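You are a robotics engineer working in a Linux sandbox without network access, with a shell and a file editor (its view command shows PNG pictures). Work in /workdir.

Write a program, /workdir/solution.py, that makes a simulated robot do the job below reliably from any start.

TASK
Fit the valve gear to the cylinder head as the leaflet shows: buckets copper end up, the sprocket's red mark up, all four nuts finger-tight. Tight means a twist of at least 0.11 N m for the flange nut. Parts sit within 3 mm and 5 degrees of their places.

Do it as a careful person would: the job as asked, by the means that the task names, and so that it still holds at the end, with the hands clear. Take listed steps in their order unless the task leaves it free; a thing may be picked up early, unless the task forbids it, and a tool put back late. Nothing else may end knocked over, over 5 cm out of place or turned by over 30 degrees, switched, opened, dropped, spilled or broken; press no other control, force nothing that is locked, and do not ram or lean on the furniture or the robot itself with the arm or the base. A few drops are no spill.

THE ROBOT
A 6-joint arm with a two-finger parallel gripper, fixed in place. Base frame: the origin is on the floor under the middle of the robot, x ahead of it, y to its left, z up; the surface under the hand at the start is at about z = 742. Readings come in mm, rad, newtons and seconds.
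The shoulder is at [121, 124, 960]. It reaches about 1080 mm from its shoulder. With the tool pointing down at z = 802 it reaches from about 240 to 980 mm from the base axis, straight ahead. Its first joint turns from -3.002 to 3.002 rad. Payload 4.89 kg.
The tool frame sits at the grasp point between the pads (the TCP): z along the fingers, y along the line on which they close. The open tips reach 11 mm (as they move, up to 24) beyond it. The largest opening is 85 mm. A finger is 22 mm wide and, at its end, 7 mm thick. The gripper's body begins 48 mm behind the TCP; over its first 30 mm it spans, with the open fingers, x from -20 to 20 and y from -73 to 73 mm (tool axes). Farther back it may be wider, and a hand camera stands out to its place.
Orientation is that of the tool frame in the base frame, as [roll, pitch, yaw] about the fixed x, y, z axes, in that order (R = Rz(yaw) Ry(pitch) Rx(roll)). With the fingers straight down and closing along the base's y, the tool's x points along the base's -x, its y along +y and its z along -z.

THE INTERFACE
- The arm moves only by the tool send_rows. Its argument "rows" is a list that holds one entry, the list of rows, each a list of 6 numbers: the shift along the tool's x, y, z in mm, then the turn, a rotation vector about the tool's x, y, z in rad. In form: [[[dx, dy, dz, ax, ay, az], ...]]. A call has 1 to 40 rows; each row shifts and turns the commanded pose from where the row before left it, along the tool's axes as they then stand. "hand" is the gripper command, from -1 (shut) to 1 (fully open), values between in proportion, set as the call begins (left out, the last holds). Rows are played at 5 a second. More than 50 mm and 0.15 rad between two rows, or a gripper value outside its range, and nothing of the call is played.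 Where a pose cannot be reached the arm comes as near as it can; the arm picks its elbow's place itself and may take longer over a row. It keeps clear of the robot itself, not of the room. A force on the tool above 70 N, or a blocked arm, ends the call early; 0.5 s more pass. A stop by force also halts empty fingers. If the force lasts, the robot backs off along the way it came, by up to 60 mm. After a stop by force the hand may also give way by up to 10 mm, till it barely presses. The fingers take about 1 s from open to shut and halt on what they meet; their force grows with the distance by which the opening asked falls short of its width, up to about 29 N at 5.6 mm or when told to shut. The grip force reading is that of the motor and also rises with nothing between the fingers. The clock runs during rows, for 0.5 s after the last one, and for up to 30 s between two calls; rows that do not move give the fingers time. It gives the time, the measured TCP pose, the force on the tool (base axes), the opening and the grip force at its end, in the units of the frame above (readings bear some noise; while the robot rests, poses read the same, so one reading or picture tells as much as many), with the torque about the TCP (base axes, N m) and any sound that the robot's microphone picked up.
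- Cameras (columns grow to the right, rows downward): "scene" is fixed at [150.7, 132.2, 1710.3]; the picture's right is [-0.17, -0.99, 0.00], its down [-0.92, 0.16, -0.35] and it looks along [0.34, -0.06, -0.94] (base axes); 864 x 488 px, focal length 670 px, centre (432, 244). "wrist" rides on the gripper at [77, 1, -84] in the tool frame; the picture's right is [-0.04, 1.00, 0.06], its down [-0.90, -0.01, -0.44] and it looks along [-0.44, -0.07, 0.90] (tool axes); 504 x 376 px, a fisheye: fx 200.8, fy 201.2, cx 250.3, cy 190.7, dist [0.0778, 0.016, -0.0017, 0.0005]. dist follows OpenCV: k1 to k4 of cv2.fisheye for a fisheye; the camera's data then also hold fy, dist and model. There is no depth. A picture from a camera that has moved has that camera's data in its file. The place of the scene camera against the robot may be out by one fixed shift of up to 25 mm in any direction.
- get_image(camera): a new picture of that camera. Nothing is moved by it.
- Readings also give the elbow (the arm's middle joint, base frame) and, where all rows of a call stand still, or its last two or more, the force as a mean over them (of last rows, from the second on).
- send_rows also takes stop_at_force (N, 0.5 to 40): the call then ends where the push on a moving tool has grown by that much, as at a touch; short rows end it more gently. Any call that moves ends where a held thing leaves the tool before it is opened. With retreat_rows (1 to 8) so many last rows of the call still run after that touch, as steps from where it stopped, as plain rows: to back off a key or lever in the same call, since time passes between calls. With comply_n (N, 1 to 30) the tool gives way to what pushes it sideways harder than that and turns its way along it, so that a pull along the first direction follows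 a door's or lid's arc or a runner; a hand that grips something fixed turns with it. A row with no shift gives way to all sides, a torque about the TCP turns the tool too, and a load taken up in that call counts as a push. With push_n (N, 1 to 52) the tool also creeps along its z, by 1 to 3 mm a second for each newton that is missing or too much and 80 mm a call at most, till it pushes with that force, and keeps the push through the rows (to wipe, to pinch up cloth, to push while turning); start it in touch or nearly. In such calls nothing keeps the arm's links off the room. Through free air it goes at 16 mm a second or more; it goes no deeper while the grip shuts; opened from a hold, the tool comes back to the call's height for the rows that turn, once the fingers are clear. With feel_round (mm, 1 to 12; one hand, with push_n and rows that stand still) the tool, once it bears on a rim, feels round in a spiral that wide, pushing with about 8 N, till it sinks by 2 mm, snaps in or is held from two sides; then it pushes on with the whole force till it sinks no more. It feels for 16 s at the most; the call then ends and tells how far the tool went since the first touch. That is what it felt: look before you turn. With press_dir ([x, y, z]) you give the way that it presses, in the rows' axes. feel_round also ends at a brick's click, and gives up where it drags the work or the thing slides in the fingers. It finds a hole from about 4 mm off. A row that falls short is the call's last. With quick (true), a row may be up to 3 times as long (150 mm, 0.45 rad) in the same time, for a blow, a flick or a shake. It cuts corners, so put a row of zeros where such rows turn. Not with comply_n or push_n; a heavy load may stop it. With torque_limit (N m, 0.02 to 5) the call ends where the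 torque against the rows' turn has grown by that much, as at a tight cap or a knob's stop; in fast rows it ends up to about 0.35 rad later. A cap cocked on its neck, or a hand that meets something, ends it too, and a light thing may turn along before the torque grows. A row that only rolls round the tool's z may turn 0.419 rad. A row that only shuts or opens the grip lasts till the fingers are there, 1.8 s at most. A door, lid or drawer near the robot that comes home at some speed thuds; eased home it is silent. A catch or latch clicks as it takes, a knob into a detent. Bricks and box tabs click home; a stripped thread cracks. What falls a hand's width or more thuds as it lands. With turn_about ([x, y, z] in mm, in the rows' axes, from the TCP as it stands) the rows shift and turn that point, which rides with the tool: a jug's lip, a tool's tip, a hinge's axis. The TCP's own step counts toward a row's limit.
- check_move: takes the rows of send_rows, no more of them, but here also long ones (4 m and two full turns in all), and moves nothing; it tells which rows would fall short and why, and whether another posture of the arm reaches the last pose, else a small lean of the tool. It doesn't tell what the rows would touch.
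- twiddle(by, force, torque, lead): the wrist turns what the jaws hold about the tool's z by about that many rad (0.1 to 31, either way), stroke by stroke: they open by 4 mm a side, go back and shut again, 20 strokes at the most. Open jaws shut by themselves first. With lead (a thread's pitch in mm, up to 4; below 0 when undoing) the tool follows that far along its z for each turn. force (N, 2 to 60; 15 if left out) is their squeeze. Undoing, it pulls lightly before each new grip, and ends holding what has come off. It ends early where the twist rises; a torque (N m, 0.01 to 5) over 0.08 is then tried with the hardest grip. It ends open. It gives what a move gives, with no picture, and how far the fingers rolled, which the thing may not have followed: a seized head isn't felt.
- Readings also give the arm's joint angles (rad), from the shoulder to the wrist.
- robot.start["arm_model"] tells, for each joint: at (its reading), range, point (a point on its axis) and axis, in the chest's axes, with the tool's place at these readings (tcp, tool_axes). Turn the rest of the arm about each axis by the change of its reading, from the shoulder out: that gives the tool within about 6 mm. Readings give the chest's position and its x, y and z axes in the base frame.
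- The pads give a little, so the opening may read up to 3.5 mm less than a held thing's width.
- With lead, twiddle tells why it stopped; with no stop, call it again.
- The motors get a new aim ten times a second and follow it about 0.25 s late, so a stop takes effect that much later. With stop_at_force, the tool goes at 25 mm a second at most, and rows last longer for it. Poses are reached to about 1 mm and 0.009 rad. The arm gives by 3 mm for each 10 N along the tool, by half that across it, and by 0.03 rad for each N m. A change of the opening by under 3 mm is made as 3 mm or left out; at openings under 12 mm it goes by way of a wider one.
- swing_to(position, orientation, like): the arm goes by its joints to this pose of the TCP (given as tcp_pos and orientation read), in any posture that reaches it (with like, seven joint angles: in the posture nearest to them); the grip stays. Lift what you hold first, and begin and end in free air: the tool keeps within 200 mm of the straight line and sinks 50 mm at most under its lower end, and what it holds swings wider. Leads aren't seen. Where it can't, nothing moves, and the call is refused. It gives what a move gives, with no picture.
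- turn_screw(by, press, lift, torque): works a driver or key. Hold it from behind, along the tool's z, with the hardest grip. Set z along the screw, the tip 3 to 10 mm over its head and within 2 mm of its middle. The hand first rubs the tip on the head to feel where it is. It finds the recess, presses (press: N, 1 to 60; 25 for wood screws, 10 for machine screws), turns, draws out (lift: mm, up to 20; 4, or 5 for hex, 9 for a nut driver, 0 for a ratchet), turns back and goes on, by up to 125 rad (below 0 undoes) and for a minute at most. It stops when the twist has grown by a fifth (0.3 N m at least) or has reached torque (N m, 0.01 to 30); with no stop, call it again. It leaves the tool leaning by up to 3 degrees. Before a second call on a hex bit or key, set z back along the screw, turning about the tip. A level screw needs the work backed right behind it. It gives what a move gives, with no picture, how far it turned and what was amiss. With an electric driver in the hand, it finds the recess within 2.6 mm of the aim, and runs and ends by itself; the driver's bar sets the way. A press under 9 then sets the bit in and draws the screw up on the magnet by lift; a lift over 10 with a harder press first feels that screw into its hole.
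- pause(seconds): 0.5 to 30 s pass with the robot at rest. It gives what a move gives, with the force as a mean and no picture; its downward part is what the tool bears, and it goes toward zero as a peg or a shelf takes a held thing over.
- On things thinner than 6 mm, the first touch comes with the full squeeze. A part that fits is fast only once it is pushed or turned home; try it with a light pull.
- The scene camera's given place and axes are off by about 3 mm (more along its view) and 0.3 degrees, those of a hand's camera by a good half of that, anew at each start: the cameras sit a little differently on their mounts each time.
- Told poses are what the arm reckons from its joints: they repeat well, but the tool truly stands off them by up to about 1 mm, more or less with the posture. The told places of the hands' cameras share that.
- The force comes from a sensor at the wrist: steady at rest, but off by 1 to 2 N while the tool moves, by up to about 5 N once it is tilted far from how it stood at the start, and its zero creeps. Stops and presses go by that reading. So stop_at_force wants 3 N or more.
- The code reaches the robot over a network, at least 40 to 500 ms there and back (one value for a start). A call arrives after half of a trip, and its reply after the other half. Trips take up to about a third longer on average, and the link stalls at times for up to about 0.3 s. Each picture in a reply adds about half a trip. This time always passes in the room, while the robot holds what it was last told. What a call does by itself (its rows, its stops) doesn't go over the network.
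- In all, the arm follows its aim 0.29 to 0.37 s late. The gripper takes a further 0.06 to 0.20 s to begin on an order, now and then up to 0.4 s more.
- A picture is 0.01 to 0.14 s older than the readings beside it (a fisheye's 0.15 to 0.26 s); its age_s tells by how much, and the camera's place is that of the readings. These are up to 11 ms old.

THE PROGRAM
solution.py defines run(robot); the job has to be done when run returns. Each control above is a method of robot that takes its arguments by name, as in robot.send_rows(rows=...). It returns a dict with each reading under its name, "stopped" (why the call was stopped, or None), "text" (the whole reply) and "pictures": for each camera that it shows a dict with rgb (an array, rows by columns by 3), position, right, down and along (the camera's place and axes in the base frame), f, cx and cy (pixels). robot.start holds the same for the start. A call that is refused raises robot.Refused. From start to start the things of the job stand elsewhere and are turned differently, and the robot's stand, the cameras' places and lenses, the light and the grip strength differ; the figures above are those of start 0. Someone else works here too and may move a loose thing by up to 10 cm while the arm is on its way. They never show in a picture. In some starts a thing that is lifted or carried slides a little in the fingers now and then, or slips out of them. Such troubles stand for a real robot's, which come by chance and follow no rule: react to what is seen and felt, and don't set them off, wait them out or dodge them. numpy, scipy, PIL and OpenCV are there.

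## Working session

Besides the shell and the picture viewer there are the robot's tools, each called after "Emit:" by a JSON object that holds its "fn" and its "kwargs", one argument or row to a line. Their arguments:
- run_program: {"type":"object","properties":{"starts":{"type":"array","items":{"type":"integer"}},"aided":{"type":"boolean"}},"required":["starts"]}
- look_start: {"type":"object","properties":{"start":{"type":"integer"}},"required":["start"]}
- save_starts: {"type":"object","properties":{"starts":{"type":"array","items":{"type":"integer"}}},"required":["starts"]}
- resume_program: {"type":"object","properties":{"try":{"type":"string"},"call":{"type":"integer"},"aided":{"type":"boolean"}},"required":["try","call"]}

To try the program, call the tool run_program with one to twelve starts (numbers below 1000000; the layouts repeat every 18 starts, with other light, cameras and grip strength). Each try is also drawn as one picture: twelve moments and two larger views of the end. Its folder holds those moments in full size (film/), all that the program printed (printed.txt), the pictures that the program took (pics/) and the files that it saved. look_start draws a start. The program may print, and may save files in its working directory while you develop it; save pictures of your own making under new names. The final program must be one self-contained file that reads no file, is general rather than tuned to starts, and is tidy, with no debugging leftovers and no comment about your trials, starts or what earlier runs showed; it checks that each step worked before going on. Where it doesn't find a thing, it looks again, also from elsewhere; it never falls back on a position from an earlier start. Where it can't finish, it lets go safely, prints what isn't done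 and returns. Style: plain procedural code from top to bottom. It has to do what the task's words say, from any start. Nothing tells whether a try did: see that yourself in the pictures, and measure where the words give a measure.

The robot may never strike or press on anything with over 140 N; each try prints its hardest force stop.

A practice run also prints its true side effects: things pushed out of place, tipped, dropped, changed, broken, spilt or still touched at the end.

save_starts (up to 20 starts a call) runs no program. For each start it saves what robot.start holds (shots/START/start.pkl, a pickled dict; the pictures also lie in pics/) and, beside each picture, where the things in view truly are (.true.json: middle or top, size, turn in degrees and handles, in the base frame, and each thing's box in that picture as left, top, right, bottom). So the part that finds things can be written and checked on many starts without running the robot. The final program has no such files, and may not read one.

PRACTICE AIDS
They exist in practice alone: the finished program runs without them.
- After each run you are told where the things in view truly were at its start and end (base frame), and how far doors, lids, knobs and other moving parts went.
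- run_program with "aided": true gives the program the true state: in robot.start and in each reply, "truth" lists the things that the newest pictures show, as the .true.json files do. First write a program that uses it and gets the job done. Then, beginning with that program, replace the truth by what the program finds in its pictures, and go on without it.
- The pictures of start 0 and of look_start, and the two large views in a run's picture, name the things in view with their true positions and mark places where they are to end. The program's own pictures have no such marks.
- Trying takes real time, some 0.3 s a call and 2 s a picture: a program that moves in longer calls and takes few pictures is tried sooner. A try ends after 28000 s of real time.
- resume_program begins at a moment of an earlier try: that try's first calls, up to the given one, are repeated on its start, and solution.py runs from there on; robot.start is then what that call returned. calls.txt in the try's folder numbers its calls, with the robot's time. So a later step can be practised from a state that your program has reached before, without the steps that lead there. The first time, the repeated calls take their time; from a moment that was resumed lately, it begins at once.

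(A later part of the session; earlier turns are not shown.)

```bash
cd /workdir && sed -n 1,420p solution.py
```

```text
"""Fits the valve gear to the cylinder head: buckets, oil pipe, camshaft, caps, nuts.

Lengths are in mm and poses are 4 x 4 matrices. Once the head is found, all poses are in the
bench frame: its origin is the middle of the head's top face, x runs along the camshaft's
seat and y points away from the robot.
"""
from types import SimpleNamespace

import cv2
import numpy as np
from numpy.linalg import inv, norm
from scipy.spatial import cKDTree
from scipy.spatial.transform import Rotation

PI = np.pi
SAME = np.eye(4)
TABLE, PLATE = -52.0, -46.5


# ---------------------------------------------------------------- poses

def shift(x=0.0, y=0.0, z=0.0):
    pose = np.eye(4)
    pose[:3, 3] = x, y, z
    return pose


def turn(x=0.0, y=0.0, z=0.0):
    pose = np.eye(4)
    pose[:3, :3] = cv2.Rodrigues(np.array([x, y, z], float))[0]
    return pose


def nudge(step):
    return shift(*step[:3]) @ turn(*step[3:6])


def turn_of(pose):
    return Rotation.from_matrix(pose[:3, :3]).as_rotvec()


def carried(pose, points):
    return np.asarray(points) @ pose[:3, :3].T + pose[:3, 3]


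def unit(vectors):
    return vectors / (norm(vectors, axis=-1, keepdims=True) + 1e-9)


# ---------------------------------------------------------------- shapes
# A shape has convex solids, each a list of planes, and edge samples, each made of a point,
# a tangent and the normals of the two faces that meet there.

ALONG_X = turn(*[2 * PI / 3 / 3 ** 0.5] * 3)


def circle(radius, x=0.0, y=0.0, corners=24):
    angles = np.arange(corners) * 2 * PI / corners
    return np.c_[x + radius * np.cos(angles), y + radius * np.sin(angles)]


def oblong(x0, x1, y0, y1):
    return np.array([[x0, y0], [x1, y0], [x1, y1], [x0, y1]], float)


def mark(outline, z, facing=1):
    """The border of a hole or of a darker patch on a face that looks up or down."""
    sides = np.roll(outline, -1, 0) - outline
    ends = np.r_[0, np.cumsum(norm(sides, axis=1))]
    count = max(12, int(ends[-1] / 2))
    way = (np.arange(count) + 0.5) * ends[-1] / count
    side = np.searchsorted(ends, way) - 1
    edges = np.zeros((count, 4, 3))
    edges[:, 1, :2] = unit(sides)[side]
    edges[:, 0, :2] = outline[side] + edges[:, 1, :2] * (way - ends[side])[:, None]
    edges[:, 0, 2] = z
    edges[:, 1] *= facing
    edges[:, 2, 2] = facing
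    return {"edges": edges, "solids": []}


def prism(outline, low, high):
    """A convex, counter-clockwise outline drawn out along z."""
    up = np.array([0.0, 0.0, 1.0])
    corners = np.c_[outline, np.zeros(len(outline))]
    normals = np.cross(unit(np.roll(corners, -1, 0) - corners), up)
    rims = np.vstack([mark(outline, low, -1)["edges"], mark(outline, high)["edges"]])
    rims[:, 3] = np.cross(rims[:, 1], rims[:, 2])
    heights = np.linspace(low, high, int((high - low) / 2) + 2)[1:-1]
    posts = [[corner + z * up, up, normals[i - 1], normals[i]]
             for i, corner in enumerate(corners) for z in heights]
    planes = np.vstack([np.c_[normals, (normals * corners).sum(1)], [0, 0, 1, high], [0, 0, -1, -low]])
    return {"edges": np.vstack([rims, np.reshape(posts, (-1, 4, 3))]), "solids": [planes]}


def block(x0, x1, y0, y1, z0, z1):
    return prism(oblong(x0, x1, y0, y1), z0, z1)


def top_of(shape):
    heights = shape["edges"][:, 0, 2]
    return dict(shape, edges=shape["edges"][heights == heights.max()])


def bulk_of(shape):
    return dict(shape, edges=shape["edges"][:0])


def joined(shapes):
    return {"edges": np.vstack([shape["edges"] for shape in shapes]),
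            "solids": [solid for shape in shapes for solid in shape["solids"]]}


def posed(pose, shape):
    edges = shape["edges"] @ pose[:3, :3].T
    edges[:, 0] += pose[:3, 3]
    solids = []
    for planes in shape["solids"]:
        normals = planes[:, :3] @ pose[:3, :3].T
        solids.append(np.c_[normals, planes[:, 3] + normals @ pose[:3, 3]])
    return {"edges": edges, "solids": solids}


BORES = (-75.0, -25.0, 25.0, 75.0)
STUDS = [(x, y) for x in (-50.0, 50.0) for y in (-24.0, 24.0)]


def head_shape():
    shapes = [top_of(block(-97.2, 97.2, -41, 53.4, -46, 0)), top_of(block(-124, 124, -61.5, 61.5, TABLE, PLATE)),
              bulk_of(block(-97, 97, -53, -41, -40, -8))]
    shapes += [mark(circle(14, x), 0) for x in BORES]
    shapes += [mark(circle(3.6, x, 44.3), 0) for x in (-20, 20)]
    shapes += [bulk_of(block(x - 8, x + 8, -10, 10, 0, 15)) for x in (-50, 50)]
    for x, y in STUDS:
        shapes.append(top_of(block(x - 8, x + 8, *sorted(np.sign(y) * np.array([9.3, 33])), 0, 22)))
        shapes.append(prism(circle(3.85, x, y, 16), 20, 51))
        shapes.append(top_of(prism(circle(5.3, np.sign(x) * 115, np.sign(y) * 52.5, 12), -46, -42)))
    return joined(shapes)


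def bucket_shape():
    return joined([prism(circle(12.9, corners=32), -13.5, 13.5), mark(circle(10.6), 13.5), mark(circle(11), -13.5, -1)])


def pipe_shape():
    shapes = [block(-10.5, 10.5, -5.6, 5.6, 14, 29)]
    for side in (-1, 1):
        path = np.array([(20, -17), (20, 13.7), (17.7, 19.2), (11.5, 22), (9, 22)]) * [side, 1]
        for (x, z), (dx, dz) in zip(path, np.diff(path, axis=0)):
            tube = prism(circle(2.6, corners=16), 0, np.hypot(dx, dz))
            tube["edges"] = tube["edges"][tube["edges"][:, 1, 2] > 0]
            shapes.append(posed(shift(x, 0, z) @ turn(y=np.arctan2(dx, dz)), tube))
        shapes.append(prism(circle(2.3, 20 * side, corners=16), -28, -16))
    return joined(shapes)


def camshaft_shape():
    lobe = np.vstack([circle(4.7, 11.2, corners=18)[[-2, -1, 0, 1, 2]], circle(11.3)[4:21]])
    shapes = [prism(circle(7.4), -89.5, 113.5), prism(circle(26), 106, 113), block(-2.7, 2.7, 10, 27.5, 105.5, 113.5)]
    shapes += [prism(circle(8.9), x - 9, x + 9) for x in (-50, 50)]
    shapes += [prism(circle(11.3), x - 1.3, x + 1.3) for x in (39.5, 60.5)]
    shapes += [posed(turn(z=nose), prism(lobe, x - 6, x + 6)) for x, nose in zip(BORES, (0.63, 2.59, 2.86, 0.46))]
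    return posed(ALONG_X, joined(shapes))


def cap_shape():
    cap = joined([block(-8, 8, -33, 33, -9, 9)]
                 + [mark(circle(4.2, 0, y), 9 * side, side) for y in (-24, 24) for side in (-1, 1)])
    points = cap["edges"][:, 0]
    arcs = posed(ALONG_X, prism(circle(9.3, 0, -9), -8, 8))["edges"]
    lips = block(-8, 8, -9.3, 9.3, -9, 0)["edges"]
    groove = np.vstack([arcs[(abs(arcs[:, 2, 0]) > 0.9) & (arcs[:, 0, 2] > -9)],
                        lips[(lips[:, 2, 2] < 0) & (lips[:, 1, 0] != 0)]]) * [[1], [1], [1], [-1]]
    outside = cap["edges"][(abs(points[:, 1]) > 9.3) | (points[:, 2] > -8.9)]
    bridge = joined([block(-8, 8, -33, -9, -9, 9), block(-8, 8, -33, 33, 0, 9), block(-8, 8, 9, 33, -9, 9)])
    return dict(bridge, edges=np.vstack([outside, groove]))


def nut_shape():
    return joined([prism(circle(8.3), -7, -5), prism(circle(6.7), -5.5, 7),
                   mark(circle(3.4), 7), mark(circle(3.4), -7, -1)])


def stand_shape(length, width, height, saddles=()):
    """A wooden block, bolted down by two tabs."""
    shapes = [block(-length / 2, length / 2, -width / 2, width / 2, 0, height)]
    tab = [top_of(block(-11, 11, width / 2, width / 2 + 20, 0, 3)), top_of(prism(circle(4.5, 0, width / 2 + 10), 3, 7))]
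    cheek = np.array([(-1, height), (20, height), (20, 37), (14, 37), (-1, 22)], float)
    half = joined(tab + [posed(ALONG_X, prism(cheek, x - 6, x + 6)) for x in saddles])
    return joined(shapes + [half, posed(turn(z=PI), half)])


def leaflet_shape():
    """The lower border of a sheet that leans back from its foot and is lighter than the bench."""
    edges = mark(oblong(-210, 210, 0, 290)[::-1], 0)["edges"]
    return posed(LEAFLET_LEAN, dict(block(-210, 210, 0, 290, -150, 0), edges=edges[edges[:, 0, 1] < 150]))


LEAFLET_LEAN = turn(x=1.105)
SHAPES = {"head": head_shape(), "bucket": bucket_shape(), "pipe": pipe_shape(), "camshaft": camshaft_shape(),
          "cap": cap_shape(), "nut": nut_shape(), "holder": stand_shape(70, 28, 16),
          "cradle": stand_shape(138, 42, 6, (-50, 50)), "leaflet": leaflet_shape()}

RED, COPPER, WOOD, BRASS, BLUE = 0.1, 0.72, 0.9, 1.28, -2.2
SPOTS = {"bucket": [(COPPER, np.c_[circle(7, corners=4), [13.5] * 4])],
         "nut": [(BRASS, np.c_[circle(5.2, corners=6), [5] * 6])],
         "pipe": [(COPPER, np.array([(x, 0, z) for x, z in ((-18, 19), (-14, 21.5), (14, 21.5), (18, 19))])),
                  (BRASS, np.c_[oblong(-6, 6, -3, 3), [25] * 4])],
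         "camshaft": [(RED, np.c_[oblong(108, 111, -1.5, 1.5), [26] * 4])],
         "cradle": [(WOOD, np.c_[oblong(-15, 15, -16, 16), [6] * 4]), (BLUE, np.c_[oblong(-8, 8, -35, 35), [3] * 4])]}


def finger_reach(gap):
    return np.interp(gap, [30, 43, 66, 85], [24, 22, 17, 11])


def hand_boxes(gap):
    """Boxes (x0, x1, y0, y1, z0, z1) round the fingers and the gripper's body, in the tool frame."""
    tip, half = finger_reach(gap), gap / 2
    boxes = [(-38, 38, -64, 64, -150, -75), (-20, 20, -half - 20, half + 20, -75, -48)]
    for thick, width, z0, z1 in ((7, 11, tip - 6, tip), (14, 11, tip - 40, tip - 6),
                                 (32, 18, tip - 62, tip - 40), (min(46, 74 - half), 20, -75, tip - 62)):
        boxes += [(-width, width, half, half + thick, z0, z1), (-width, width, -half - thick, -half, z0, z1)]
    return np.array(boxes)


# ---------------------------------------------------------------- pictures

def make_view(picture, tool=None, gap=85.0, gains=1.0):
    """A picture with its camera's pose and a mask of where it shows the room."""
    view = {key: picture[key] for key in ("f", "cx", "cy")}
    view.update(fy=picture.get("fy", picture["f"]), dist=picture.get("dist"), eye=SAME)
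    rgb = np.asarray(picture["rgb"], np.float32)
    view["rgb"] = cv2.GaussianBlur(rgb, (0, 0), 0.6) * np.float32(gains * 100 / max(np.median(rgb), 10))
    eye = shift(*picture["position"])
    eye[:3, :3] = Rotation.from_matrix(np.array([picture[k] for k in ("right", "down", "along")]).T).as_matrix()
    clear = np.zeros(rgb.shape[:2], np.uint8)
    clear[3:-3, 3:-3] = 1
    if tool is not None:
        clear *= cv2.circle(np.zeros_like(clear), (int(view["cx"]), int(view["cy"])), rgb.shape[1] // 2 - 6, 1, -1)
        view["mount"] = inv(tool) @ eye
        for box in hand_boxes(gap):
            spots = np.stack(np.meshgrid(*[np.linspace(*span, 5) for span in box.reshape(3, 2)]), -1)
            pixels = project(view, carried(inv(view["mount"]), spots.reshape(-1, 3)))
            cv2.fillConvexPoly(clear, cv2.convexHull(np.round(pixels).astype(np.int32)), 0)
    view.update(eye=eye, tool=tool, clear=clear, field=edge_field(view["rgb"]))
    return view


def project(view, points):
    q = (points - view["eye"][:3, 3]) @ view["eye"][:3, :3]
    if view["dist"] is None:
        scale = 1 / np.maximum(q[..., 2], 1)
    else:
        off = np.hypot(q[..., 0], q[..., 1]) + 1e-9
        angle = np.arctan2(off, q[..., 2])
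        scale = angle * np.polyval([*view["dist"][::-1], 1], angle ** 2) / off
    return np.stack([view["cx"] + view["f"] * q[..., 0] * scale, view["cy"] + view["fy"] * q[..., 1] * scale], -1)


def sample(image, pixels, how=cv2.INTER_LINEAR):
    """The image's values at a list or a table of pixels; zero outside it."""
    if pixels.size == 0:
        return np.zeros(pixels.shape[:-1] + image.shape[2:], image.dtype)
    if pixels.ndim == 2:
        return sample(image, pixels[None], how)[0]
    return cv2.remap(image, pixels.astype(np.float32), None, how)


def edge_field(rgb, blur=0.7):
    """Edge directions as vectors at twice their angle, of length near 1 on clear edges."""
    logs = np.log(np.maximum(rgb, 0) + 25)
    gx, gy = cv2.Scharr(logs, -1, 1, 0) / 32, cv2.Scharr(logs, -1, 0, 1) / 32
    mean = np.full((1, 3), 1 / 3)
    xx, yy, xy = [cv2.GaussianBlur(cv2.transform(p, mean), (0, 0), blur) for p in (gx * gx, gy * gy, gx * gy)]
    return np.dstack([xx - yy, 2 * xy]) / (xx + yy + 0.03 ** 2)[..., None]


def doubled(directions):
    x, y = np.moveaxis(unit(directions), -1, 0)
    return np.stack([x * x - y * y, 2 * x * y], -1)


def hidden(points, eye, solids):
    """Which points have one of the solids between them and the eye."""
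    if not solids or not len(points):
        return np.zeros(len(points), bool)
    planes = np.vstack(solids)
    firsts = np.cumsum([0] + [len(solid) for solid in solids[:-1]])
    depth = planes[:, 3] - 0.15 - points @ planes[:, :3].T
    rate = (eye - points) @ planes[:, :3].T + 1e-9
    enter = np.maximum.reduceat(np.where(rate < 0, depth / rate, 0), firsts, 1)
    leave = np.minimum.reduceat(np.where(rate > 0, depth / rate, 1), firsts, 1)
    return (np.maximum(enter, 0) < np.minimum(leave, 1)).any(1)


def edges_facing(kind, pose, eye):
    """The edges, in the thing's own frame, that show from the eye."""
    edges = SHAPES[kind]["edges"]
    eye = carried(inv(pose), eye)
    front = np.einsum("nk,nfk->nf", eye - edges[:, 0], edges[:, 2:]) > 0
    sharp = (edges[:, 2] * edges[:, 3]).sum(1) < 0.7
    end_on = abs((unit(eye - edges[:, 0]) * edges[:, 1]).sum(1)) > 0.95
    edges = edges[front.any(1) & (sharp | ~front.all(1)) & ~end_on]
    return edges[~hidden(edges[:, 0], eye, SHAPES[kind]["solids"])]


def edges_seen(view, kind, pose, solids):
    edges = edges_facing(kind, pose, view["eye"][:3, 3])
    points = carried(pose, edges[:, 0])
    clear = sample(view["clear"], project(view, points), cv2.INTER_NEAREST) > 0
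    return edges[clear & ~hidden(points, view["eye"][:3, 3], solids)]


def edge_pixels(view, pose, edges):
    """Where edges lie in a picture, and the directions across them."""
    pixels = project(view, carried(pose, edges[:, 0]))
    along = project(view, carried(pose, edges[:, 0] + 0.2 * edges[:, 1])) - pixels
    return pixels, unit(along[:, ::-1] * [1, -1])


def agreement(view, pose, edges):
    pixels, across = edge_pixels(view, pose, edges)
    votes = (sample(view["field"], pixels) * doubled(across)).sum(1)
    inside, outside = [sample(view["rgb"], pixels + side * across)[:, 1:].sum(1) for side in (0.5, -0.5)]
    return np.where((inside > 1.15 * outside) & ~edges[:, 3].any(1), -abs(votes), votes)


def match(views, kind, pose, solids=()):
    """How well the pictures bear out a thing's edges: near 0 by chance, 1 at best."""
    votes = np.concatenate([agreement(view, pose, edges_seen(view, kind, pose, solids)) for view in views])
    return votes.sum() / (len(votes) + 5)


def tints(rgb):
    """Colours as complex numbers: how much redder than green, and how much greener than blue."""
    logs = np.log(np.maximum(rgb, 0) + 10)
    return logs[..., 0] - logs[..., 1] + 1j * (logs[..., 1] - logs[..., 2])


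def likeness(rgb, hue):
    tint = tints(rgb)
    return np.minimum(abs(tint) / 0.65, 1) ** 2 * np.exp(-((np.angle(tint) - hue) / 0.3) ** 2)


def colour_match(views, kind, pose):
    """How well a thing's coloured spots show their colours, each in its best picture."""
    if kind not in SPOTS:
        return 0.7
    return np.mean([np.max([likeness(sample(view["rgb"], project(view, carried(pose, spots))), hue)
                            for view in views], 0).mean() for hue, spots in SPOTS[kind]])


def trace(view, kind, pose, edges, reach):
    """Pairs edge points with the strongest step in the picture within reach pixels."""
    pixels, across = edge_pixels(view, pose, edges)
    offsets = np.arange(-reach - 1, reach + 1.01, 0.25)
    values = sample(view["rgb"], pixels[:, None] + offsets[:, None] * across[:, None], cv2.INTER_CUBIC)
    if kind == "pipe":
        # The tube's sheen is a greater step in brightness than its outline, so go by colour.
        values -= 0.8 * values.mean(2, keepdims=True)
    changes, offsets = values[:, 4:] - values[:, :-4], offsets[3:-3]
    is_mark = ~edges[:, 3].any(1)
    steps = norm(changes, axis=2) * ~(is_mark[:, None] & (changes[..., 1:].sum(2) > 0))
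    before, here, after = steps[:, :-2], steps[:, 1:-1], steps[:, 2:]
    peaks = np.sqrt(here) * ((here >= before) & (here >= after) & (here > 5)) / (1 + (offsets / reach) ** 2)
    found = peaks.max(1) > 0
    at = np.arange(len(edges)), peaks.argmax(1)
    fine = 0.125 * (before[at] - after[at]) / np.minimum(before[at] - 2 * here[at] + after[at], -1e-6)
    pixels = pixels + (offsets[at[1]] + fine)[:, None] * across
    return edges[found, 0], pixels[found], across[found]


def misfit(view, pose, traced):
    points, pixels, across = traced
    return ((project(view, carried(pose, points)) - pixels) * across).sum(1)


def adjust(arrange, kind, spread, solids=(), reaches=(4, 3, 2, 1.5, 1.5)):
    """The numbers for which arrange(numbers), a list of (view, pose), fits the pictures best.

    spread tells how far from zero each number is likely to be; where it is zero, the number stays.
    """
    basis = np.diag(np.array(spread, float))[np.nonzero(spread)]
    values = np.zeros(len(basis))
    for stage, reach in enumerate(reaches):
        pairs = arrange(values @ basis)
        if stage % 3 == 0:
            edges = [edges_seen(view, kind, pose, solids) for view, pose in pairs]
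        traces = [trace(view, kind, pose, seen, reach) for (view, pose), seen in zip(pairs, edges)]
        errors = np.array([np.concatenate([misfit(*pair, traced) for pair, traced in zip(arrange(v @ basis), traces)])
                           for v in [values, *(values + 0.001 * np.eye(len(basis)))]])
        slopes = (errors[1:] - errors[0]) / 0.001
        step = np.zeros(len(basis))
        for _ in range(8):
            weighted = slopes / (1 + ((errors[0] + step @ slopes) / (reach / 4)) ** 2)
            step = -np.linalg.solve(weighted @ slopes.T + np.eye(len(basis)), weighted @ errors[0] + values)
        values += step
    return values @ basis


def stirred(pose, step):
    """The pose shifted along, and turned in place about, the axes of the frame that it is given in."""
    return shift(*pose[:3, 3]) @ nudge(step) @ shift(*-pose[:3, 3]) @ pose


def fit(views, kind, pose, spread, solids=(), reaches=(4, 3, 2, 1.5, 1.5)):
    step = adjust(lambda v: [(view, stirred(pose, v)) for view in views], kind, spread, solids, reaches)
    return stirred(pose, step)


def level_grid(area, cell, z):
    x, y = np.meshgrid(np.arange(area[0], area[1], cell), np.arange(area[2], area[3], cell))
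    return np.dstack([x, y, np.full_like(x, z, float)])


def from_above(views, area, cell, z, work=np.copy):
    """A map of the level z; each cell comes from the picture that looks most squarely down on it."""
    grid = level_grid(area, cell, z)
    chart, best = None, np.full(grid.shape[:2], np.inf)
```

```bash
cd /workdir && sed -n 420,960p solution.py
```

```text
    chart, best = None, np.full(grid.shape[:2], np.inf)
    for view in views:
        pixels = project(view, grid)
        layer = work(cv2.remap(view["rgb"], pixels.astype(np.float32), None, cv2.INTER_LINEAR,
                               borderMode=cv2.BORDER_REPLICATE))
        chart = np.zeros_like(layer) if chart is None else chart
        slant = np.hypot(grid[..., 0] - view["eye"][0, 3], grid[..., 1] - view["eye"][1, 3])
        better = (slant < best) & (sample(view["clear"], pixels, cv2.INTER_NEAREST) > 0)
        chart[better], best[better] = layer[better], slant[better]
    return chart


def sweep(views, kind, rest, area, count, headings=(0, 2 * PI), cell=1.5):
    """The likeliest poses of a thing that lies like rest, anywhere in the area, turned any way."""
    edges = edges_facing(kind, rest, rest[:3, 3] + [0.1, 0.1, 400])
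    edges = edges[np.random.default_rng(0).permutation(len(edges))[:200]]
    points = carried(rest, edges[:, 0])
    wanted = doubled(edges[:, 1] @ rest[:2, :3].T) @ [-1, 1j]
    radius = norm(points[:, :2], axis=1).max() + 3
    margin = int(radius / cell) + 2
    wide = np.array(area) + margin * cell * np.array([-1, 1, -1, 1])
    layer = np.unique(np.round((points[:, 2].max() - points[:, 2]) / (4 * cell)), return_inverse=True)[1]
    charts = [from_above(views, wide, cell, points[layer == i, 2].mean(), edge_field).view(np.complex64)[..., 0]
              for i in range(layer.max() + 1)]
    busy = cv2.dilate(abs(charts[np.bincount(layer).argmax()]), np.ones((int(30 / cell),) * 2)) > 0.6
    row, column = np.nonzero(busy[margin:-margin, margin:-margin])
    for hue, spots in SPOTS.get(kind, ()):
        spots = carried(rest, spots)
        points = np.vstack([spots, points])
        wanted = np.r_[[4.0] * len(spots), wanted]
        layer = np.r_[[len(charts)] * len(spots), layer]
        charts.append(likeness(from_above(views, wide, cell, spots[:, 2].mean()), hue))
    turning = 2 * (np.arange(len(points)) >= len(points) - len(edges))
    columns, charts, found = busy.shape[1], np.array(charts, np.complex64).ravel(), []
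    for heading in np.linspace(*headings, int(np.ptp(headings) * radius / (2.5 * cell)) + 1, endpoint=False):
        steps = np.round(carried(turn(z=heading), points)[:, :2] / cell).astype(int)
        offsets = steps @ [1, columns] + layer * busy.size
        weights = (wanted * np.exp(-1j * turning * heading)).astype(np.complex64)
        cells = (row + margin) * columns + column + margin
        scores = np.zeros(len(cells), np.float32)
        for i, (offset, weight) in enumerate(zip(offsets, weights)):
            scores += (charts[cells + offset] * weight).real
            if i % 32 == 31 and len(cells) > 200 * count:
                keep = np.argpartition(-scores, len(cells) // 8)[:len(cells) // 8]
                cells, scores = cells[keep], scores[keep]
        found.append(np.c_[scores, wide[0] + cells % columns * cell, wide[2] + cells // columns * cell,
                           np.full(len(cells), heading)])
    found, poses = np.vstack(found), []
    while len(found) and len(poses) < count:
        _, x, y, heading = found[found[:, 0].argmax()]
        poses.append(shift(x, y) @ turn(z=heading) @ rest)
        other_way = (np.cos(found[:, 3] - heading) < 0.5) & (np.ptp(headings) > 4)
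        found = found[(np.hypot(found[:, 1] - x, found[:, 2] - y) > 7 * cell) | other_way]
    return poses


# ---------------------------------------------------------------- the arm

DOWN = turn(z=PI / 2) @ turn(y=PI)  # fingers down and closing along x, camera toward the robot
TRAVEL = 105.0                      # height of the TCP that clears the studs
LANE = 45.0                         # up to this y the hand may turn without meeting a leaflet
STILL = [0.0] * 6


class Trouble(Exception):
    """A step did not work."""


def note(job, reply):
    tool = shift(*reply["tcp_pos"])
    tool[:3, :3] = Rotation.from_euler("xyz", reply["orientation"]).as_matrix()
    job.tool, job.gap = inv(job.bench) @ tool, reply["finger_gap"]


def outward(job, pose):
    return (pose[:3, 3] - carried(inv(job.bench), job.pivot)) * [1, 1, 0]


def easy_heading(job, pose):
    """The hand's heading at which the last joint stands in the middle of its range."""
    x, y, _ = outward(job, pose)
    return np.arctan2(-x, y) - np.arcsin(min(133 / np.hypot(x, y), 1))


def posture(job, pose):
    """A tool pose as position, lean and heading, the heading within the last joint's range."""
    lean = unit(np.cross([0, 0, -1], pose[:3, 2])) * np.arccos(np.clip(-pose[2, 2], -1, 1))
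    level = turn(*-lean) @ pose @ inv(DOWN)
    easy = easy_heading(job, pose)
    return np.r_[pose[:3, 3], lean[:2], easy + (np.arctan2(level[1, 0], level[0, 0]) - easy + PI) % (2 * PI) - PI]


def steps_through(job, poses, stride, spin=0.14):
    """The poses, with as many between them as keep each step within the stride and the spin."""
    steps = poses[:1]
    for pose in poses[1:]:
        start, end = posture(job, steps[-1]), posture(job, pose)
        way = end - start
        count = int(max(norm(way[:3]) / stride, (norm(way[3:5]) + abs(way[5])) / spin)) + 1
        steps += [shift(x, y, z) @ turn(lean_x, lean_y) @ turn(z=heading) @ DOWN
                  for x, y, z, lean_x, lean_y, heading in np.linspace(start, end, count + 1)[1:]]
    return steps


def rows_through(job, poses, stride, spin=0.14):
    steps = steps_through(job, [job.tool, *poses], stride, spin)
    return [np.r_[step[:3, 3], turn_of(step)].tolist() for step in inv(steps[:-1]) @ steps[1:]]


def play(job, rows, **options):
    """Sends the rows. Returns whether a touch, if one was asked for, ended them."""
    for first in range(0, len(rows), 40):
        reply = job.robot.send_rows(rows=[rows[first:first + 40]], **options)
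        note(job, reply)
        if reply["stopped"] and "as much as was asked" in reply["stopped"]:
            return True
        if reply["stopped"]:
            raise Trouble(reply["stopped"])
    return False


def move(job, poses, stride=45.0, **options):
    if play(job, rows_through(job, poses, stride) + [STILL] * 2, **options):
        raise Trouble("the hand met something")
    if norm(job.tool[:3, 3] - poses[-1][:3, 3]) > 15:
        raise Trouble("the arm fell short")


def creep(job, way, stride, force):
    """Shifts the hand without turning it. Returns whether it met that force."""
    count = int(norm(way) / stride) + 1
    return play(job, [[*(np.array(way) @ job.tool[:3, :3] / count).tolist(), 0, 0, 0]] * count, stop_at_force=force)


def can_reach(job, poses):
    return "would fall short" not in job.robot.check_move(rows=[rows_through(job, poses, 120, 0.45)[:40]])


def settle(job, pose, point):
    """The arm stops a little off its aim: brings a point of the tool frame right over its place."""
    for within in (0.4, 0.45, 0.5, 0.6, 0.7, 0.8):
        miss = carried(pose - job.tool, point) * [1, 1, 0]
        if norm(miss) < within:
            return
        if creep(job, miss - 0.25 * unit(miss), 5, 8):
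            raise Trouble("the hand met something")


def hand_for(gap):
    return float(min(gap / 42.5 - 1, 1))


def set_gap(job, gap):
    note(job, job.robot.send_rows(rows=[[STILL]], hand=hand_for(gap)))


def raised(pose, height=TRAVEL):
    """The pose lifted to the height, and further where the hand leans."""
    return shift(z=max(height + 60 * (1 + pose[2, 2]) - pose[2, 3], 0)) @ pose


def in_lane(pose, nearest=-np.inf):
    return shift(y=np.clip(pose[1, 3], nearest, LANE) - pose[1, 3]) @ pose


def route(start, end, height=TRAVEL):
    """Straight up, then across to above the end, turning only in the lane."""
    start, end = raised(start, height), raised(end, height)
    if norm(start[:2, 3] - end[:2, 3]) < 25 and norm(turn_of(inv(start) @ end)) < 0.3:
        return [start, end]
    # A long way along the bench also keeps off its near edge, where the arm would meet the robot's body.
    nearest = -80 if abs(start[0, 3] - end[0, 3]) > 220 else -np.inf
    return [start] + [in_lane(stop, nearest) for stop in (start, end) if not nearest < stop[1, 3] < LANE] + [end]


def feel_face(job, spot):
    """Presses lightly on a spot with shut fingers. Returns how much higher than that they came to rest."""
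    tool = shift(*spot) @ turn(z=posture(job, job.tool)[5]) @ backed(DOWN, finger_reach(0))
    move(job, [backed(tool, 24)], 8, hand=-1)
    lower(job, backed(tool, -8), 1.2, 6)
    rise = job.tool[2, 3] - tool[2, 3]
    move(job, [raised(job.tool)], 20)
    return rise


def clearance(points, tool, gap, *loads):
    """The least distance from the points to the hand, its camera, the wrist and the boxes of loads."""
    boxes = np.vstack([hand_boxes(gap), (30, 104, -28, 28, -135, -76), (-55, 55, -55, 55, -310, -150), *loads])
    lows, highs = boxes[:, 0::2], boxes[:, 1::2]
    local = carried(inv(tool), points)
    local = local[((local > lows.min(0) - 20) & (local < highs.max(0) + 20)).all(1), None]
    beyond = np.maximum(lows - local, local - highs)
    return (norm(np.maximum(beyond, 0), axis=2) + np.minimum(beyond.max(2), 0)).min(initial=20)


def backed(tool, length=36.0):
    return tool @ shift(z=-length)


def room(points, tool, gap):
    """The hand's clearance at a pose and on its way there: down from above, then along its fingers."""
    near, above = backed(tool), raised(backed(tool))
    stops = [tool, (tool + near) / 2, near, (near + above) / 2, above, (above + in_lane(above)) / 2, in_lane(above)]
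    return min([clearance(points, stop, gap) for stop in stops] + [carried(tool, (104, 0, -76))[2] - TABLE])


def look(job):
    picture = job.robot.get_image(camera="wrist")["pictures"]["wrist"]
    view = make_view(picture, job.bench @ job.tool, job.gap, job.gains)
    return dict(view, eye=inv(job.bench) @ view["eye"] @ job.camera_fix, tool=job.tool)


def viewpoint(x, y, z, heading=0.0, tilt=0.0):
    """The tool pose that puts the hand's camera at about this place."""
    return shift(x, y, z) @ turn(z=heading) @ DOWN @ turn(y=tilt) @ shift(-80, 0, 83)


def look_from(job, pose):
    move(job, [raised(job.tool), pose] if job.tool[2, 3] < TRAVEL - 3 else [pose], hand=1)
    return look(job)


# ---------------------------------------------------------------- finding things

AREA = (-420, 460, -242, 260)
WIDE_AREA = (-560, 480, -242, 300)
# Places for the camera: x, y and the hand's heading.
SURVEY = [(40, -160, 0), (290, -150, 0), (290, 0, 0), (230, 100, 1.5), (50, 100, 1.5), (-130, 100, 1.5),
          (40, 10, 0), (-230, 10, 0), (-230, -150, 0)]
SECOND_SURVEY = [(-420, -150, 0), (-420, 0, 0), (-280, 90, -1.5), (-40, 110, -1.5), (150, 110, -1.5),
                 (420, -20, 0), (400, -150, 0), (170, -90, 0), (-90, -90, 0)]
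HEAD_SURVEY = [(60, -80, 0), (-60, -80, 0), (-140, 0, -1.5), (-50, 0, -1.5), (50, 0, 1.5), (140, 0, 1.5)]

# The ways in which a thing can lie on a level face, the right way up first,
# each with the angle through which it has to turn before it looks the same again.
RESTS = {
    "holder": [(SAME, PI)],
    "cradle": [(SAME, PI)],
    "camshaft": [(shift(z=34), 2 * PI), (shift(z=18) @ turn(y=-0.08) @ turn(x=0.17), 2 * PI)],
    "pipe": [(shift(z=33), PI), (shift(z=6) @ turn(x=1.5), 2 * PI)],
    "cap": [(shift(z=9), PI), (shift(z=8) @ turn(y=PI / 2), 2 * PI), (shift(z=9) @ turn(y=PI), PI)],
    "bucket": [(shift(z=13.5), 0), (shift(z=13) @ turn(y=PI / 2), 2 * PI), (shift(z=13.5) @ turn(y=PI), 0)],
    "nut": [(shift(z=7), 0), (shift(z=7.4) @ turn(y=1.73), 2 * PI), (shift(z=7) @ turn(y=PI), 0)],
}
ROUND = ("bucket", "nut")
LEAST_MATCH = {"head": 0.42, "leaflet": 0.35, "holder": 0.35, "cradle": 0.15, "camshaft": 0.25,
               "pipe": 0.28, "cap": 0.4, "bucket": 0.34, "nut": 0.33}
SURE = {"camshaft": 0.66, "pipe": 0.8, "cap": 0.85, "bucket": 0.69, "nut": 0.76}


def screens(job, but=None):
    """The solids of the known things, which may hide others."""
    return joined([posed(thing.pose, SHAPES[thing.kind]) for thing in job.things if thing is not but])["solids"]


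def outline_points(kind, pose):
    return carried(pose, SHAPES[kind]["edges"][:, 0])


def obstacles(job, but=None):
    """Points, about 4 mm apart, on all that the hand has to keep clear of."""
    outlines = [outline_points(thing.kind, thing.pose) for thing in job.things if thing is not but]
    points = np.vstack(job.clutter + outlines)
    return points[np.unique(np.round(points / 4), axis=0, return_index=True)[1]]


def nearest_views(views, pose, count):
    return sorted(views, key=lambda view: norm(view["eye"][:3, 3] - pose[:3, 3]))[:count]


def around(spot, reach):
    return np.repeat(spot[:2], 2) + np.array([-1, 1, -1, 1]) * reach


def head_in(view, area):
    poses = [fit([view], "head", pose, [5, 5, 15, 0, 0, 0.05], reaches=(6, 5, 4, 3, 2))
             for pose in sweep([view], "head", SAME, area, 5, cell=2.5)]
    best = max(poses, key=lambda pose: match([view], "head", pose), default=None)
    return best if poses and match([view], "head", best) > LEAST_MATCH["head"] else None


def rebase(job, frame):
    job.bench, job.tool = job.bench @ frame, inv(frame) @ job.tool


def find_head(job):
    """Looks for the head where the scene camera shows it, then all over the bench."""
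    scene = make_view(job.robot.start["pictures"]["scene"])
    guess = head_in(dict(scene, eye=inv(job.bench) @ scene["eye"]), (-800, 800, 50, 850))
    places = [turn(z=bearing) @ shift(y=540) for bearing in (0, -0.45, -0.9, -1.35, 0.45, 0.9, 1.35)]
    for place in places if guess is None else [guess] + places:
        move(job, [raised(job.tool, 310), place @ viewpoint(0, -110, 393)])
        head = head_in(look(job), around(place[:2, 3], 260))
        if head is not None:
            return rebase(job, head)
    raise Trouble("the cylinder head is not to be seen")


def head_and_camera(views, head, height_spread):
    """The head's pose and the camera's offset on the hand with which the pictures agree."""
    def arrange(values):
        return [(dict(view, eye=view["eye"] @ nudge(values[6:])), head @ nudge(values)) for view in views]

    values = adjust(arrange, "head", [5, 5, height_spread, 0.002, 0.002, 0.05, 4, 4, 4, 0.01, 0.01, 0.01],
                    reaches=(7, 6, 5, 4, 3, 3, 2, 1.5, 1.5, 1.5))
    if min(match([view], "head", pose) for view, pose in arrange(values)) < LEAST_MATCH["head"]:
        raise Trouble("the pictures of the head do not agree")
    return head @ nudge(values), nudge(values[6:])


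def calibrate(job):
    """Measures the head's pose, the camera's seat on the hand and the colour of the light."""
    move(job, [viewpoint(0, -80, 393)])
    views = [look_from(job, viewpoint(*spot)) for spot in (
        (0, -60, 290), (0, -10, 190), (-20, 0, 190, -1.57), (-90, 0, 170, -1.57, -0.3),
        (20, 0, 190, 1.57), (90, 0, 170, 1.57, -0.3), (0, -140, 200))]
    head, _ = head_and_camera(views, SAME, 10)
    move(job, [raised(head @ shift(y=-15) @ DOWN)], hand=-1)
    rise = feel_face(job, carried(head, (0, -15, 0)))
    if abs(rise) > 6:
        raise Trouble("the head is not felt where it is seen")
    head, job.camera_fix = head_and_camera(views, shift(z=rise) @ head, 0)
    face = carried(head, level_grid((-8, 8, -30, 30), 4, 0))
    grey = sample(views[0]["rgb"], project(dict(views[0], eye=views[0]["eye"] @ job.camera_fix), face)).mean((0, 1))
    job.gains = grey.mean() / grey
    rebase(job, head)
    job.things = [SimpleNamespace(kind="head", pose=SAME, loose=False)]


def roll_by_mark(views, pose):
    """The camshaft's pose, rolled so that its red mark lies where the pictures show red."""
    poses = [pose @ turn(x=roll) for roll in np.arange(-PI, PI, 0.06)]
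    bar = np.array([(x, 0, z) for x in (105.5, 113.5) for z in (14, 20, 26)])
    red = [sum(likeness(sample(view["rgb"], project(view, carried(rolled, bar))), RED).sum() for view in views)
           for rolled in poses]
    return poses[np.argmax(np.roll(red, 1) + red + np.roll(red, -1))]


def is_upright(pose):
    return pose[2, 2] > 0.7


def underside(kind, pose):
    return outline_points(kind, pose)[:, 2].min()


def looseness(kind, pose, resting=True):
    """How far a thing's pose may be off: less so where it rests on a face of known height."""
    if kind == "camshaft":
        return [3, 3, 5, 0.1, 0.1, 0.05]
    spin = 0 if kind in ROUND and abs(pose[2, 2]) > 0.99 else 0.1
    return [3, 3, 0.5, 0.01, 0.01, spin] if resting else [3, 3, 4, 0.2, 0.2, spin]


def smooth_back(views, pose):
    """How evenly lit a cap's upper face is between its holes: not so where the groove lies on top."""
    spots = carried(pose, level_grid((-3, 4, -15, 16), 3, 9))
    shades = [np.ptp(np.log(sample(view["rgb"], project(view, spots)).sum((1, 2)) + 1)) for view in views]
    return np.clip(1.7 - 8 * np.median(shades), 0, 1)


def merit(views, kind, pose, solids):
    """How sure it is that the thing lies there; zero where its edges or its colours are missing."""
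    edges = match(views, kind, pose, solids)
    colour = smooth_back(views, pose) if kind == "cap" and is_upright(pose) else colour_match(views, kind, pose)
    if kind == "bucket" and is_upright(pose @ turn(y=PI)):
        colour = -colour_match(views, kind, pose @ turn(y=PI))  # upside down, it shows no copper
    if kind == "camshaft":
        colour = max(colour, 0.6)  # its mark may be turned out of sight
    colour_shows = kind in ("nut", "pipe") or (kind == "bucket" and is_upright(pose))
    on_bench = pose[1, 3] > AREA[2] and underside(kind, pose) > TABLE - (20 if kind == "camshaft" else 5)
    if edges < LEAST_MATCH[kind] or (colour_shows and colour < 0.25) or not on_bench:
        return 0.0
    return edges + 0.3 * colour


def overlaps(job, kind, pose):
    """Whether a thing at this pose would reach well into one that is already known."""
    points = outline_points(kind, pose)[::5]
    core = points + 3 * unit(points.mean(0) - points)
    core = core[core[:, 2] >= np.median(core[:, 2])]
    inside = [(core @ planes[:, :3].T < planes[:, 3] + 1).all(1) for planes in screens(job)]
    twins = [thing for thing in job.things if thing.kind == kind and apart(thing.pose, pose) < 14]
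    return np.any(inside, 0).mean() > 0.25 or bool(twins)


def guesses(views, kind, area, rests, levels=(TABLE,), count=12):
    """Rough poses at which a thing of this kind may lie in the area."""
    cell = 2.0 if kind in ("camshaft", "cradle", "holder") else 1.5
    poses = [pose for level in levels for rest, span in rests
             for pose in sweep(views, kind, shift(z=level) @ rest, area, count, (0, span), cell)]
    over_plate = [pose for pose in poses if (abs(pose[:3, 3] - [0, 0, -40]) < [125, 62, 9]).all()]
    return poses + [shift(z=PLATE - TABLE) @ pose for pose in over_plate]


def surest(things):
    return sorted(things, key=lambda thing: -thing.score)


def sightings(job, views, kind, poses, resting=True):
    """The things that the pictures bear out near the poses, the surest first."""
    solids, things = screens(job), []
    for pose in poses:
        if not overlaps(job, kind, pose):
            near = nearest_views(views, pose, 3 if resting else 5)
            pose = roll_by_mark(near, pose) if kind == "camshaft" else pose
            if not resting:
                pose = fit(near, kind, pose, looseness(kind, pose, False), solids, (7, 6, 5))
            pose = fit(near, kind, pose, looseness(kind, pose, resting), solids)
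            score = merit(near, kind, pose, solids)
            things.append(SimpleNamespace(kind=kind, pose=pose, score=score, loose=kind in SEATS))
    things = surest(thing for thing in things if thing.score and not overlaps(job, kind, thing.pose))
    return [thing for i, thing in enumerate(things) if all(apart(thing.pose, other.pose) > 12 for other in things[:i])]


def apart(pose, other):
    return norm((pose - other)[:3, 3])


def is_unmoved(thing, old):
    return thing.kind == old.kind and apart(thing.pose, old.pose) < 4 and thing.pose[:3, 2] @ old.pose[:3, 2] > 0.9


def close_views(job, kind, pose):
    """Pictures of a place from four sides, taken as low and as near as the hand can get."""
    points, views = np.vstack([obstacles(job), outline_points(kind, pose)]), []
    x, y, z = pose[:3, 3]
    spots = [shift(x, min(y, 140), z + height) for height in (55, 100, 150, 250)]
    spots.append(shift(0.85 * x, np.clip(y, -80, LANE), z + 130))
    for heading in easy_heading(job, pose) + np.array([2.3, 0.8, -0.8, -2.3, 0]):
        for tool in [spot @ turn(z=heading) @ DOWN for spot in spots]:
            if len(views) < 4 and room(points, tool, 85) > 9 and can_reach(job, route(job.tool, tool) + [tool]):
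                move(job, route(job.tool, tool) + [tool], hand=1)
                views.append(look(job))
                break
    return views


def tumbled(job, views, kind, area):
    """Rough poses of a part that may lie anyhow in the area, also aslant or on top of something."""
    slants = [turn(x=tilt) @ turn(z=spin) for tilt in np.linspace(0, PI, 9)
              for spin in np.linspace(0, PI, 1 + int(7.9 * np.sin(tilt) * (kind not in ROUND)), endpoint=False)]
    if kind == "camshaft":
        slants = [turn(y=tilt) for tilt in (-0.4, -0.22, 0.12, 0.3)]
    rests = RESTS[kind] + [(shift(z=-underside(kind, pose)) @ pose, 2 * PI) for pose in slants]
    levels = [TABLE, TABLE + 11] + [0, 8.5, 22, 40] * bool((np.array(area) * [1, -1, 1, -1] < [97, 97, 53, 53]).all())
    poses = [pose for view in views for pose in guesses([view], kind, area, rests, levels, 1)]
    solids = screens(job)
    return sorted((pose for pose in poses if not overlaps(job, kind, pose)),
                  key=lambda pose: -match(views, kind, pose, solids) - 0.3 * colour_match(views, kind, pose))[:60]


def examine(job, kind, pose):
    """Looks closely for a part near the pose. Returns a list with the part, if it is there."""
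    views = close_views(job, kind, pose)
    if not views:
        return []
    area = around(pose[:2, 3], 110 if kind == "camshaft" else 30)
    things = sightings(job, views, kind, [pose] + tumbled(job, views, kind, area), False)[:1]
    # Much the same outline shows when the part lies on another of its sides.
    poses = [thing.pose @ turn(y=over) for thing in things for over in (-PI / 2, PI / 2, PI)]
    things = surest(things + sightings(job, views, kind, poses, False))
    return [thing for thing in things[:1] if thing.score > SURE[kind] - 0.13]


def chart_surroundings(job, views):
    """Notes what the hand has to keep clear of: fixtures, leaflets and the neighbours' things."""
    for kind in ("holder", "cradle"):
        job.things += sightings(job, views, kind, guesses(views, kind, AREA, RESTS[kind]))[:1]
    job.clutter = [block(-97, 97, -55, -41, -40, -6)["edges"][:, 0]]
    for area in ((-800, -380, 60, 280), (-250, 250, 60, 280), (330, 800, 40, 280)):
        for pose in sweep(views, "leaflet", shift(z=TABLE), area, 1, (-0.6, 0.6), 3):
            near = nearest_views(views, pose, 3)
            pose = fit(near, "leaflet", pose, [5, 5, 0, 0, 0, 0.05])
            if match(near, "leaflet", pose) > LEAST_MATCH["leaflet"]:
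                job.things.append(SimpleNamespace(kind="leaflet", pose=pose, loose=False))
                sheet = carried(LEAFLET_LEAN, level_grid((-210, 211, 0, 301), 15, 0))
                props = [sheet[:, [0, -1]] * [1, 1 - share, 1] + [0, 200 * share, 0] for share in (0.25, 0.5, 0.75, 1)]
                job.clutter.append(carried(pose, np.hstack([sheet, *props]).reshape(-1, 3)))
    area = (-560, 620, -250, 160)
    gaudy = (abs(tints(from_above(views, area, 4, TABLE + 25))) > 0.65).astype(np.uint8)
    gaudy = cv2.morphologyEx(gaudy, cv2.MORPH_OPEN, np.ones((11, 11)))
    borders = cv2.morphologyEx(gaudy, cv2.MORPH_GRADIENT, np.ones((2, 2))) > 0
    job.clutter.append(level_grid(area, 4, TABLE + 32)[borders])


def missing(job, kind):
    return len(SEATS[kind]) - sum(thing.kind == kind for thing in job.things)


def admit(job, kind, leads):
    """Examines one lead after another for missing parts. A doubtful find counts only if no sure one follows."""
    doubtful = []
    for pose in leads:
        if missing(job, kind):
            for thing in examine(job, kind, pose):
                (job.things if thing.score > SURE[kind] else doubtful).append(thing)
    if missing(job, kind):
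        job.things += [thing for thing in surest(doubtful)[:1] if not overlaps(job, kind, thing.pose)]


def without_parts(job, view):
    """The view with a picture that is 0 on the known parts and 1 elsewhere."""
    mask = np.ones(view["clear"].shape, np.float32)
    for thing in job.things:
        pixels = project(view, outline_points(thing.kind, thing.pose)).astype(np.int32)
        for pixel in pixels.tolist() if thing.kind in SEATS else ():
            cv2.circle(mask, pixel, 3, 0, -1)
        if thing.kind in ROUND:
            cv2.fillConvexPoly(mask, cv2.convexHull(pixels), 0)
    return dict(view, rgb=mask)


def changed_spots(job, views):
    """The places where something lies that was not there at first and is not known, the plainest first."""
    then, now, unknown = [cv2.GaussianBlur(from_above(some[:len(SURVEY)], WIDE_AREA, 3, TABLE + 8), (0, 0), 0.8)
                          for some in (job.first_views, views, [without_parts(job, view) for view in views])]
    then, now = np.log(then + 20), np.log(now + 20)
    ground = cv2.medianBlur((40 * now).astype(np.uint8), 21) / np.float32(40)
    change = np.minimum(abs(now - then - cv2.blur(now - then, (31, 31))).max(2), abs(now - ground).max(2))
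    change = cv2.GaussianBlur(change * unknown, (0, 0), 2)
    peaks = (change == cv2.dilate(change, np.ones((15, 15)))) & (change > 0.08)
    spots = [shift(*spot) for spot in level_grid(WIDE_AREA, 3, TABLE)[peaks][np.argsort(-change[peaks])]]
    return [shift(z=(10 - TABLE) * on_head(spot, -15)) @ spot for spot in spots]


def head_views(job):
    return [look_from(job, viewpoint(x, y, 190, heading)) for x, y, heading in HEAD_SURVEY]


def leads_on_head(job, kind):
    """Poses at which a part may lie in the head's corners, which the survey does not see into."""
    views = head_views(job)
    poses = [seat @ turn(y=over) for seat in SEATS[kind] for over in (0, PI)]
    poses += tumbled(job, views, kind, (-130, 130, -70, 70))
    return [thing.pose for thing in sightings(job, views, kind, poses, False)[:3]]


def survey(job, wanted):
    """Finds the parts that are not fitted yet, and searches on if one of the wanted kind has fallen."""
    before = [thing for thing in job.things if thing.loose]
```

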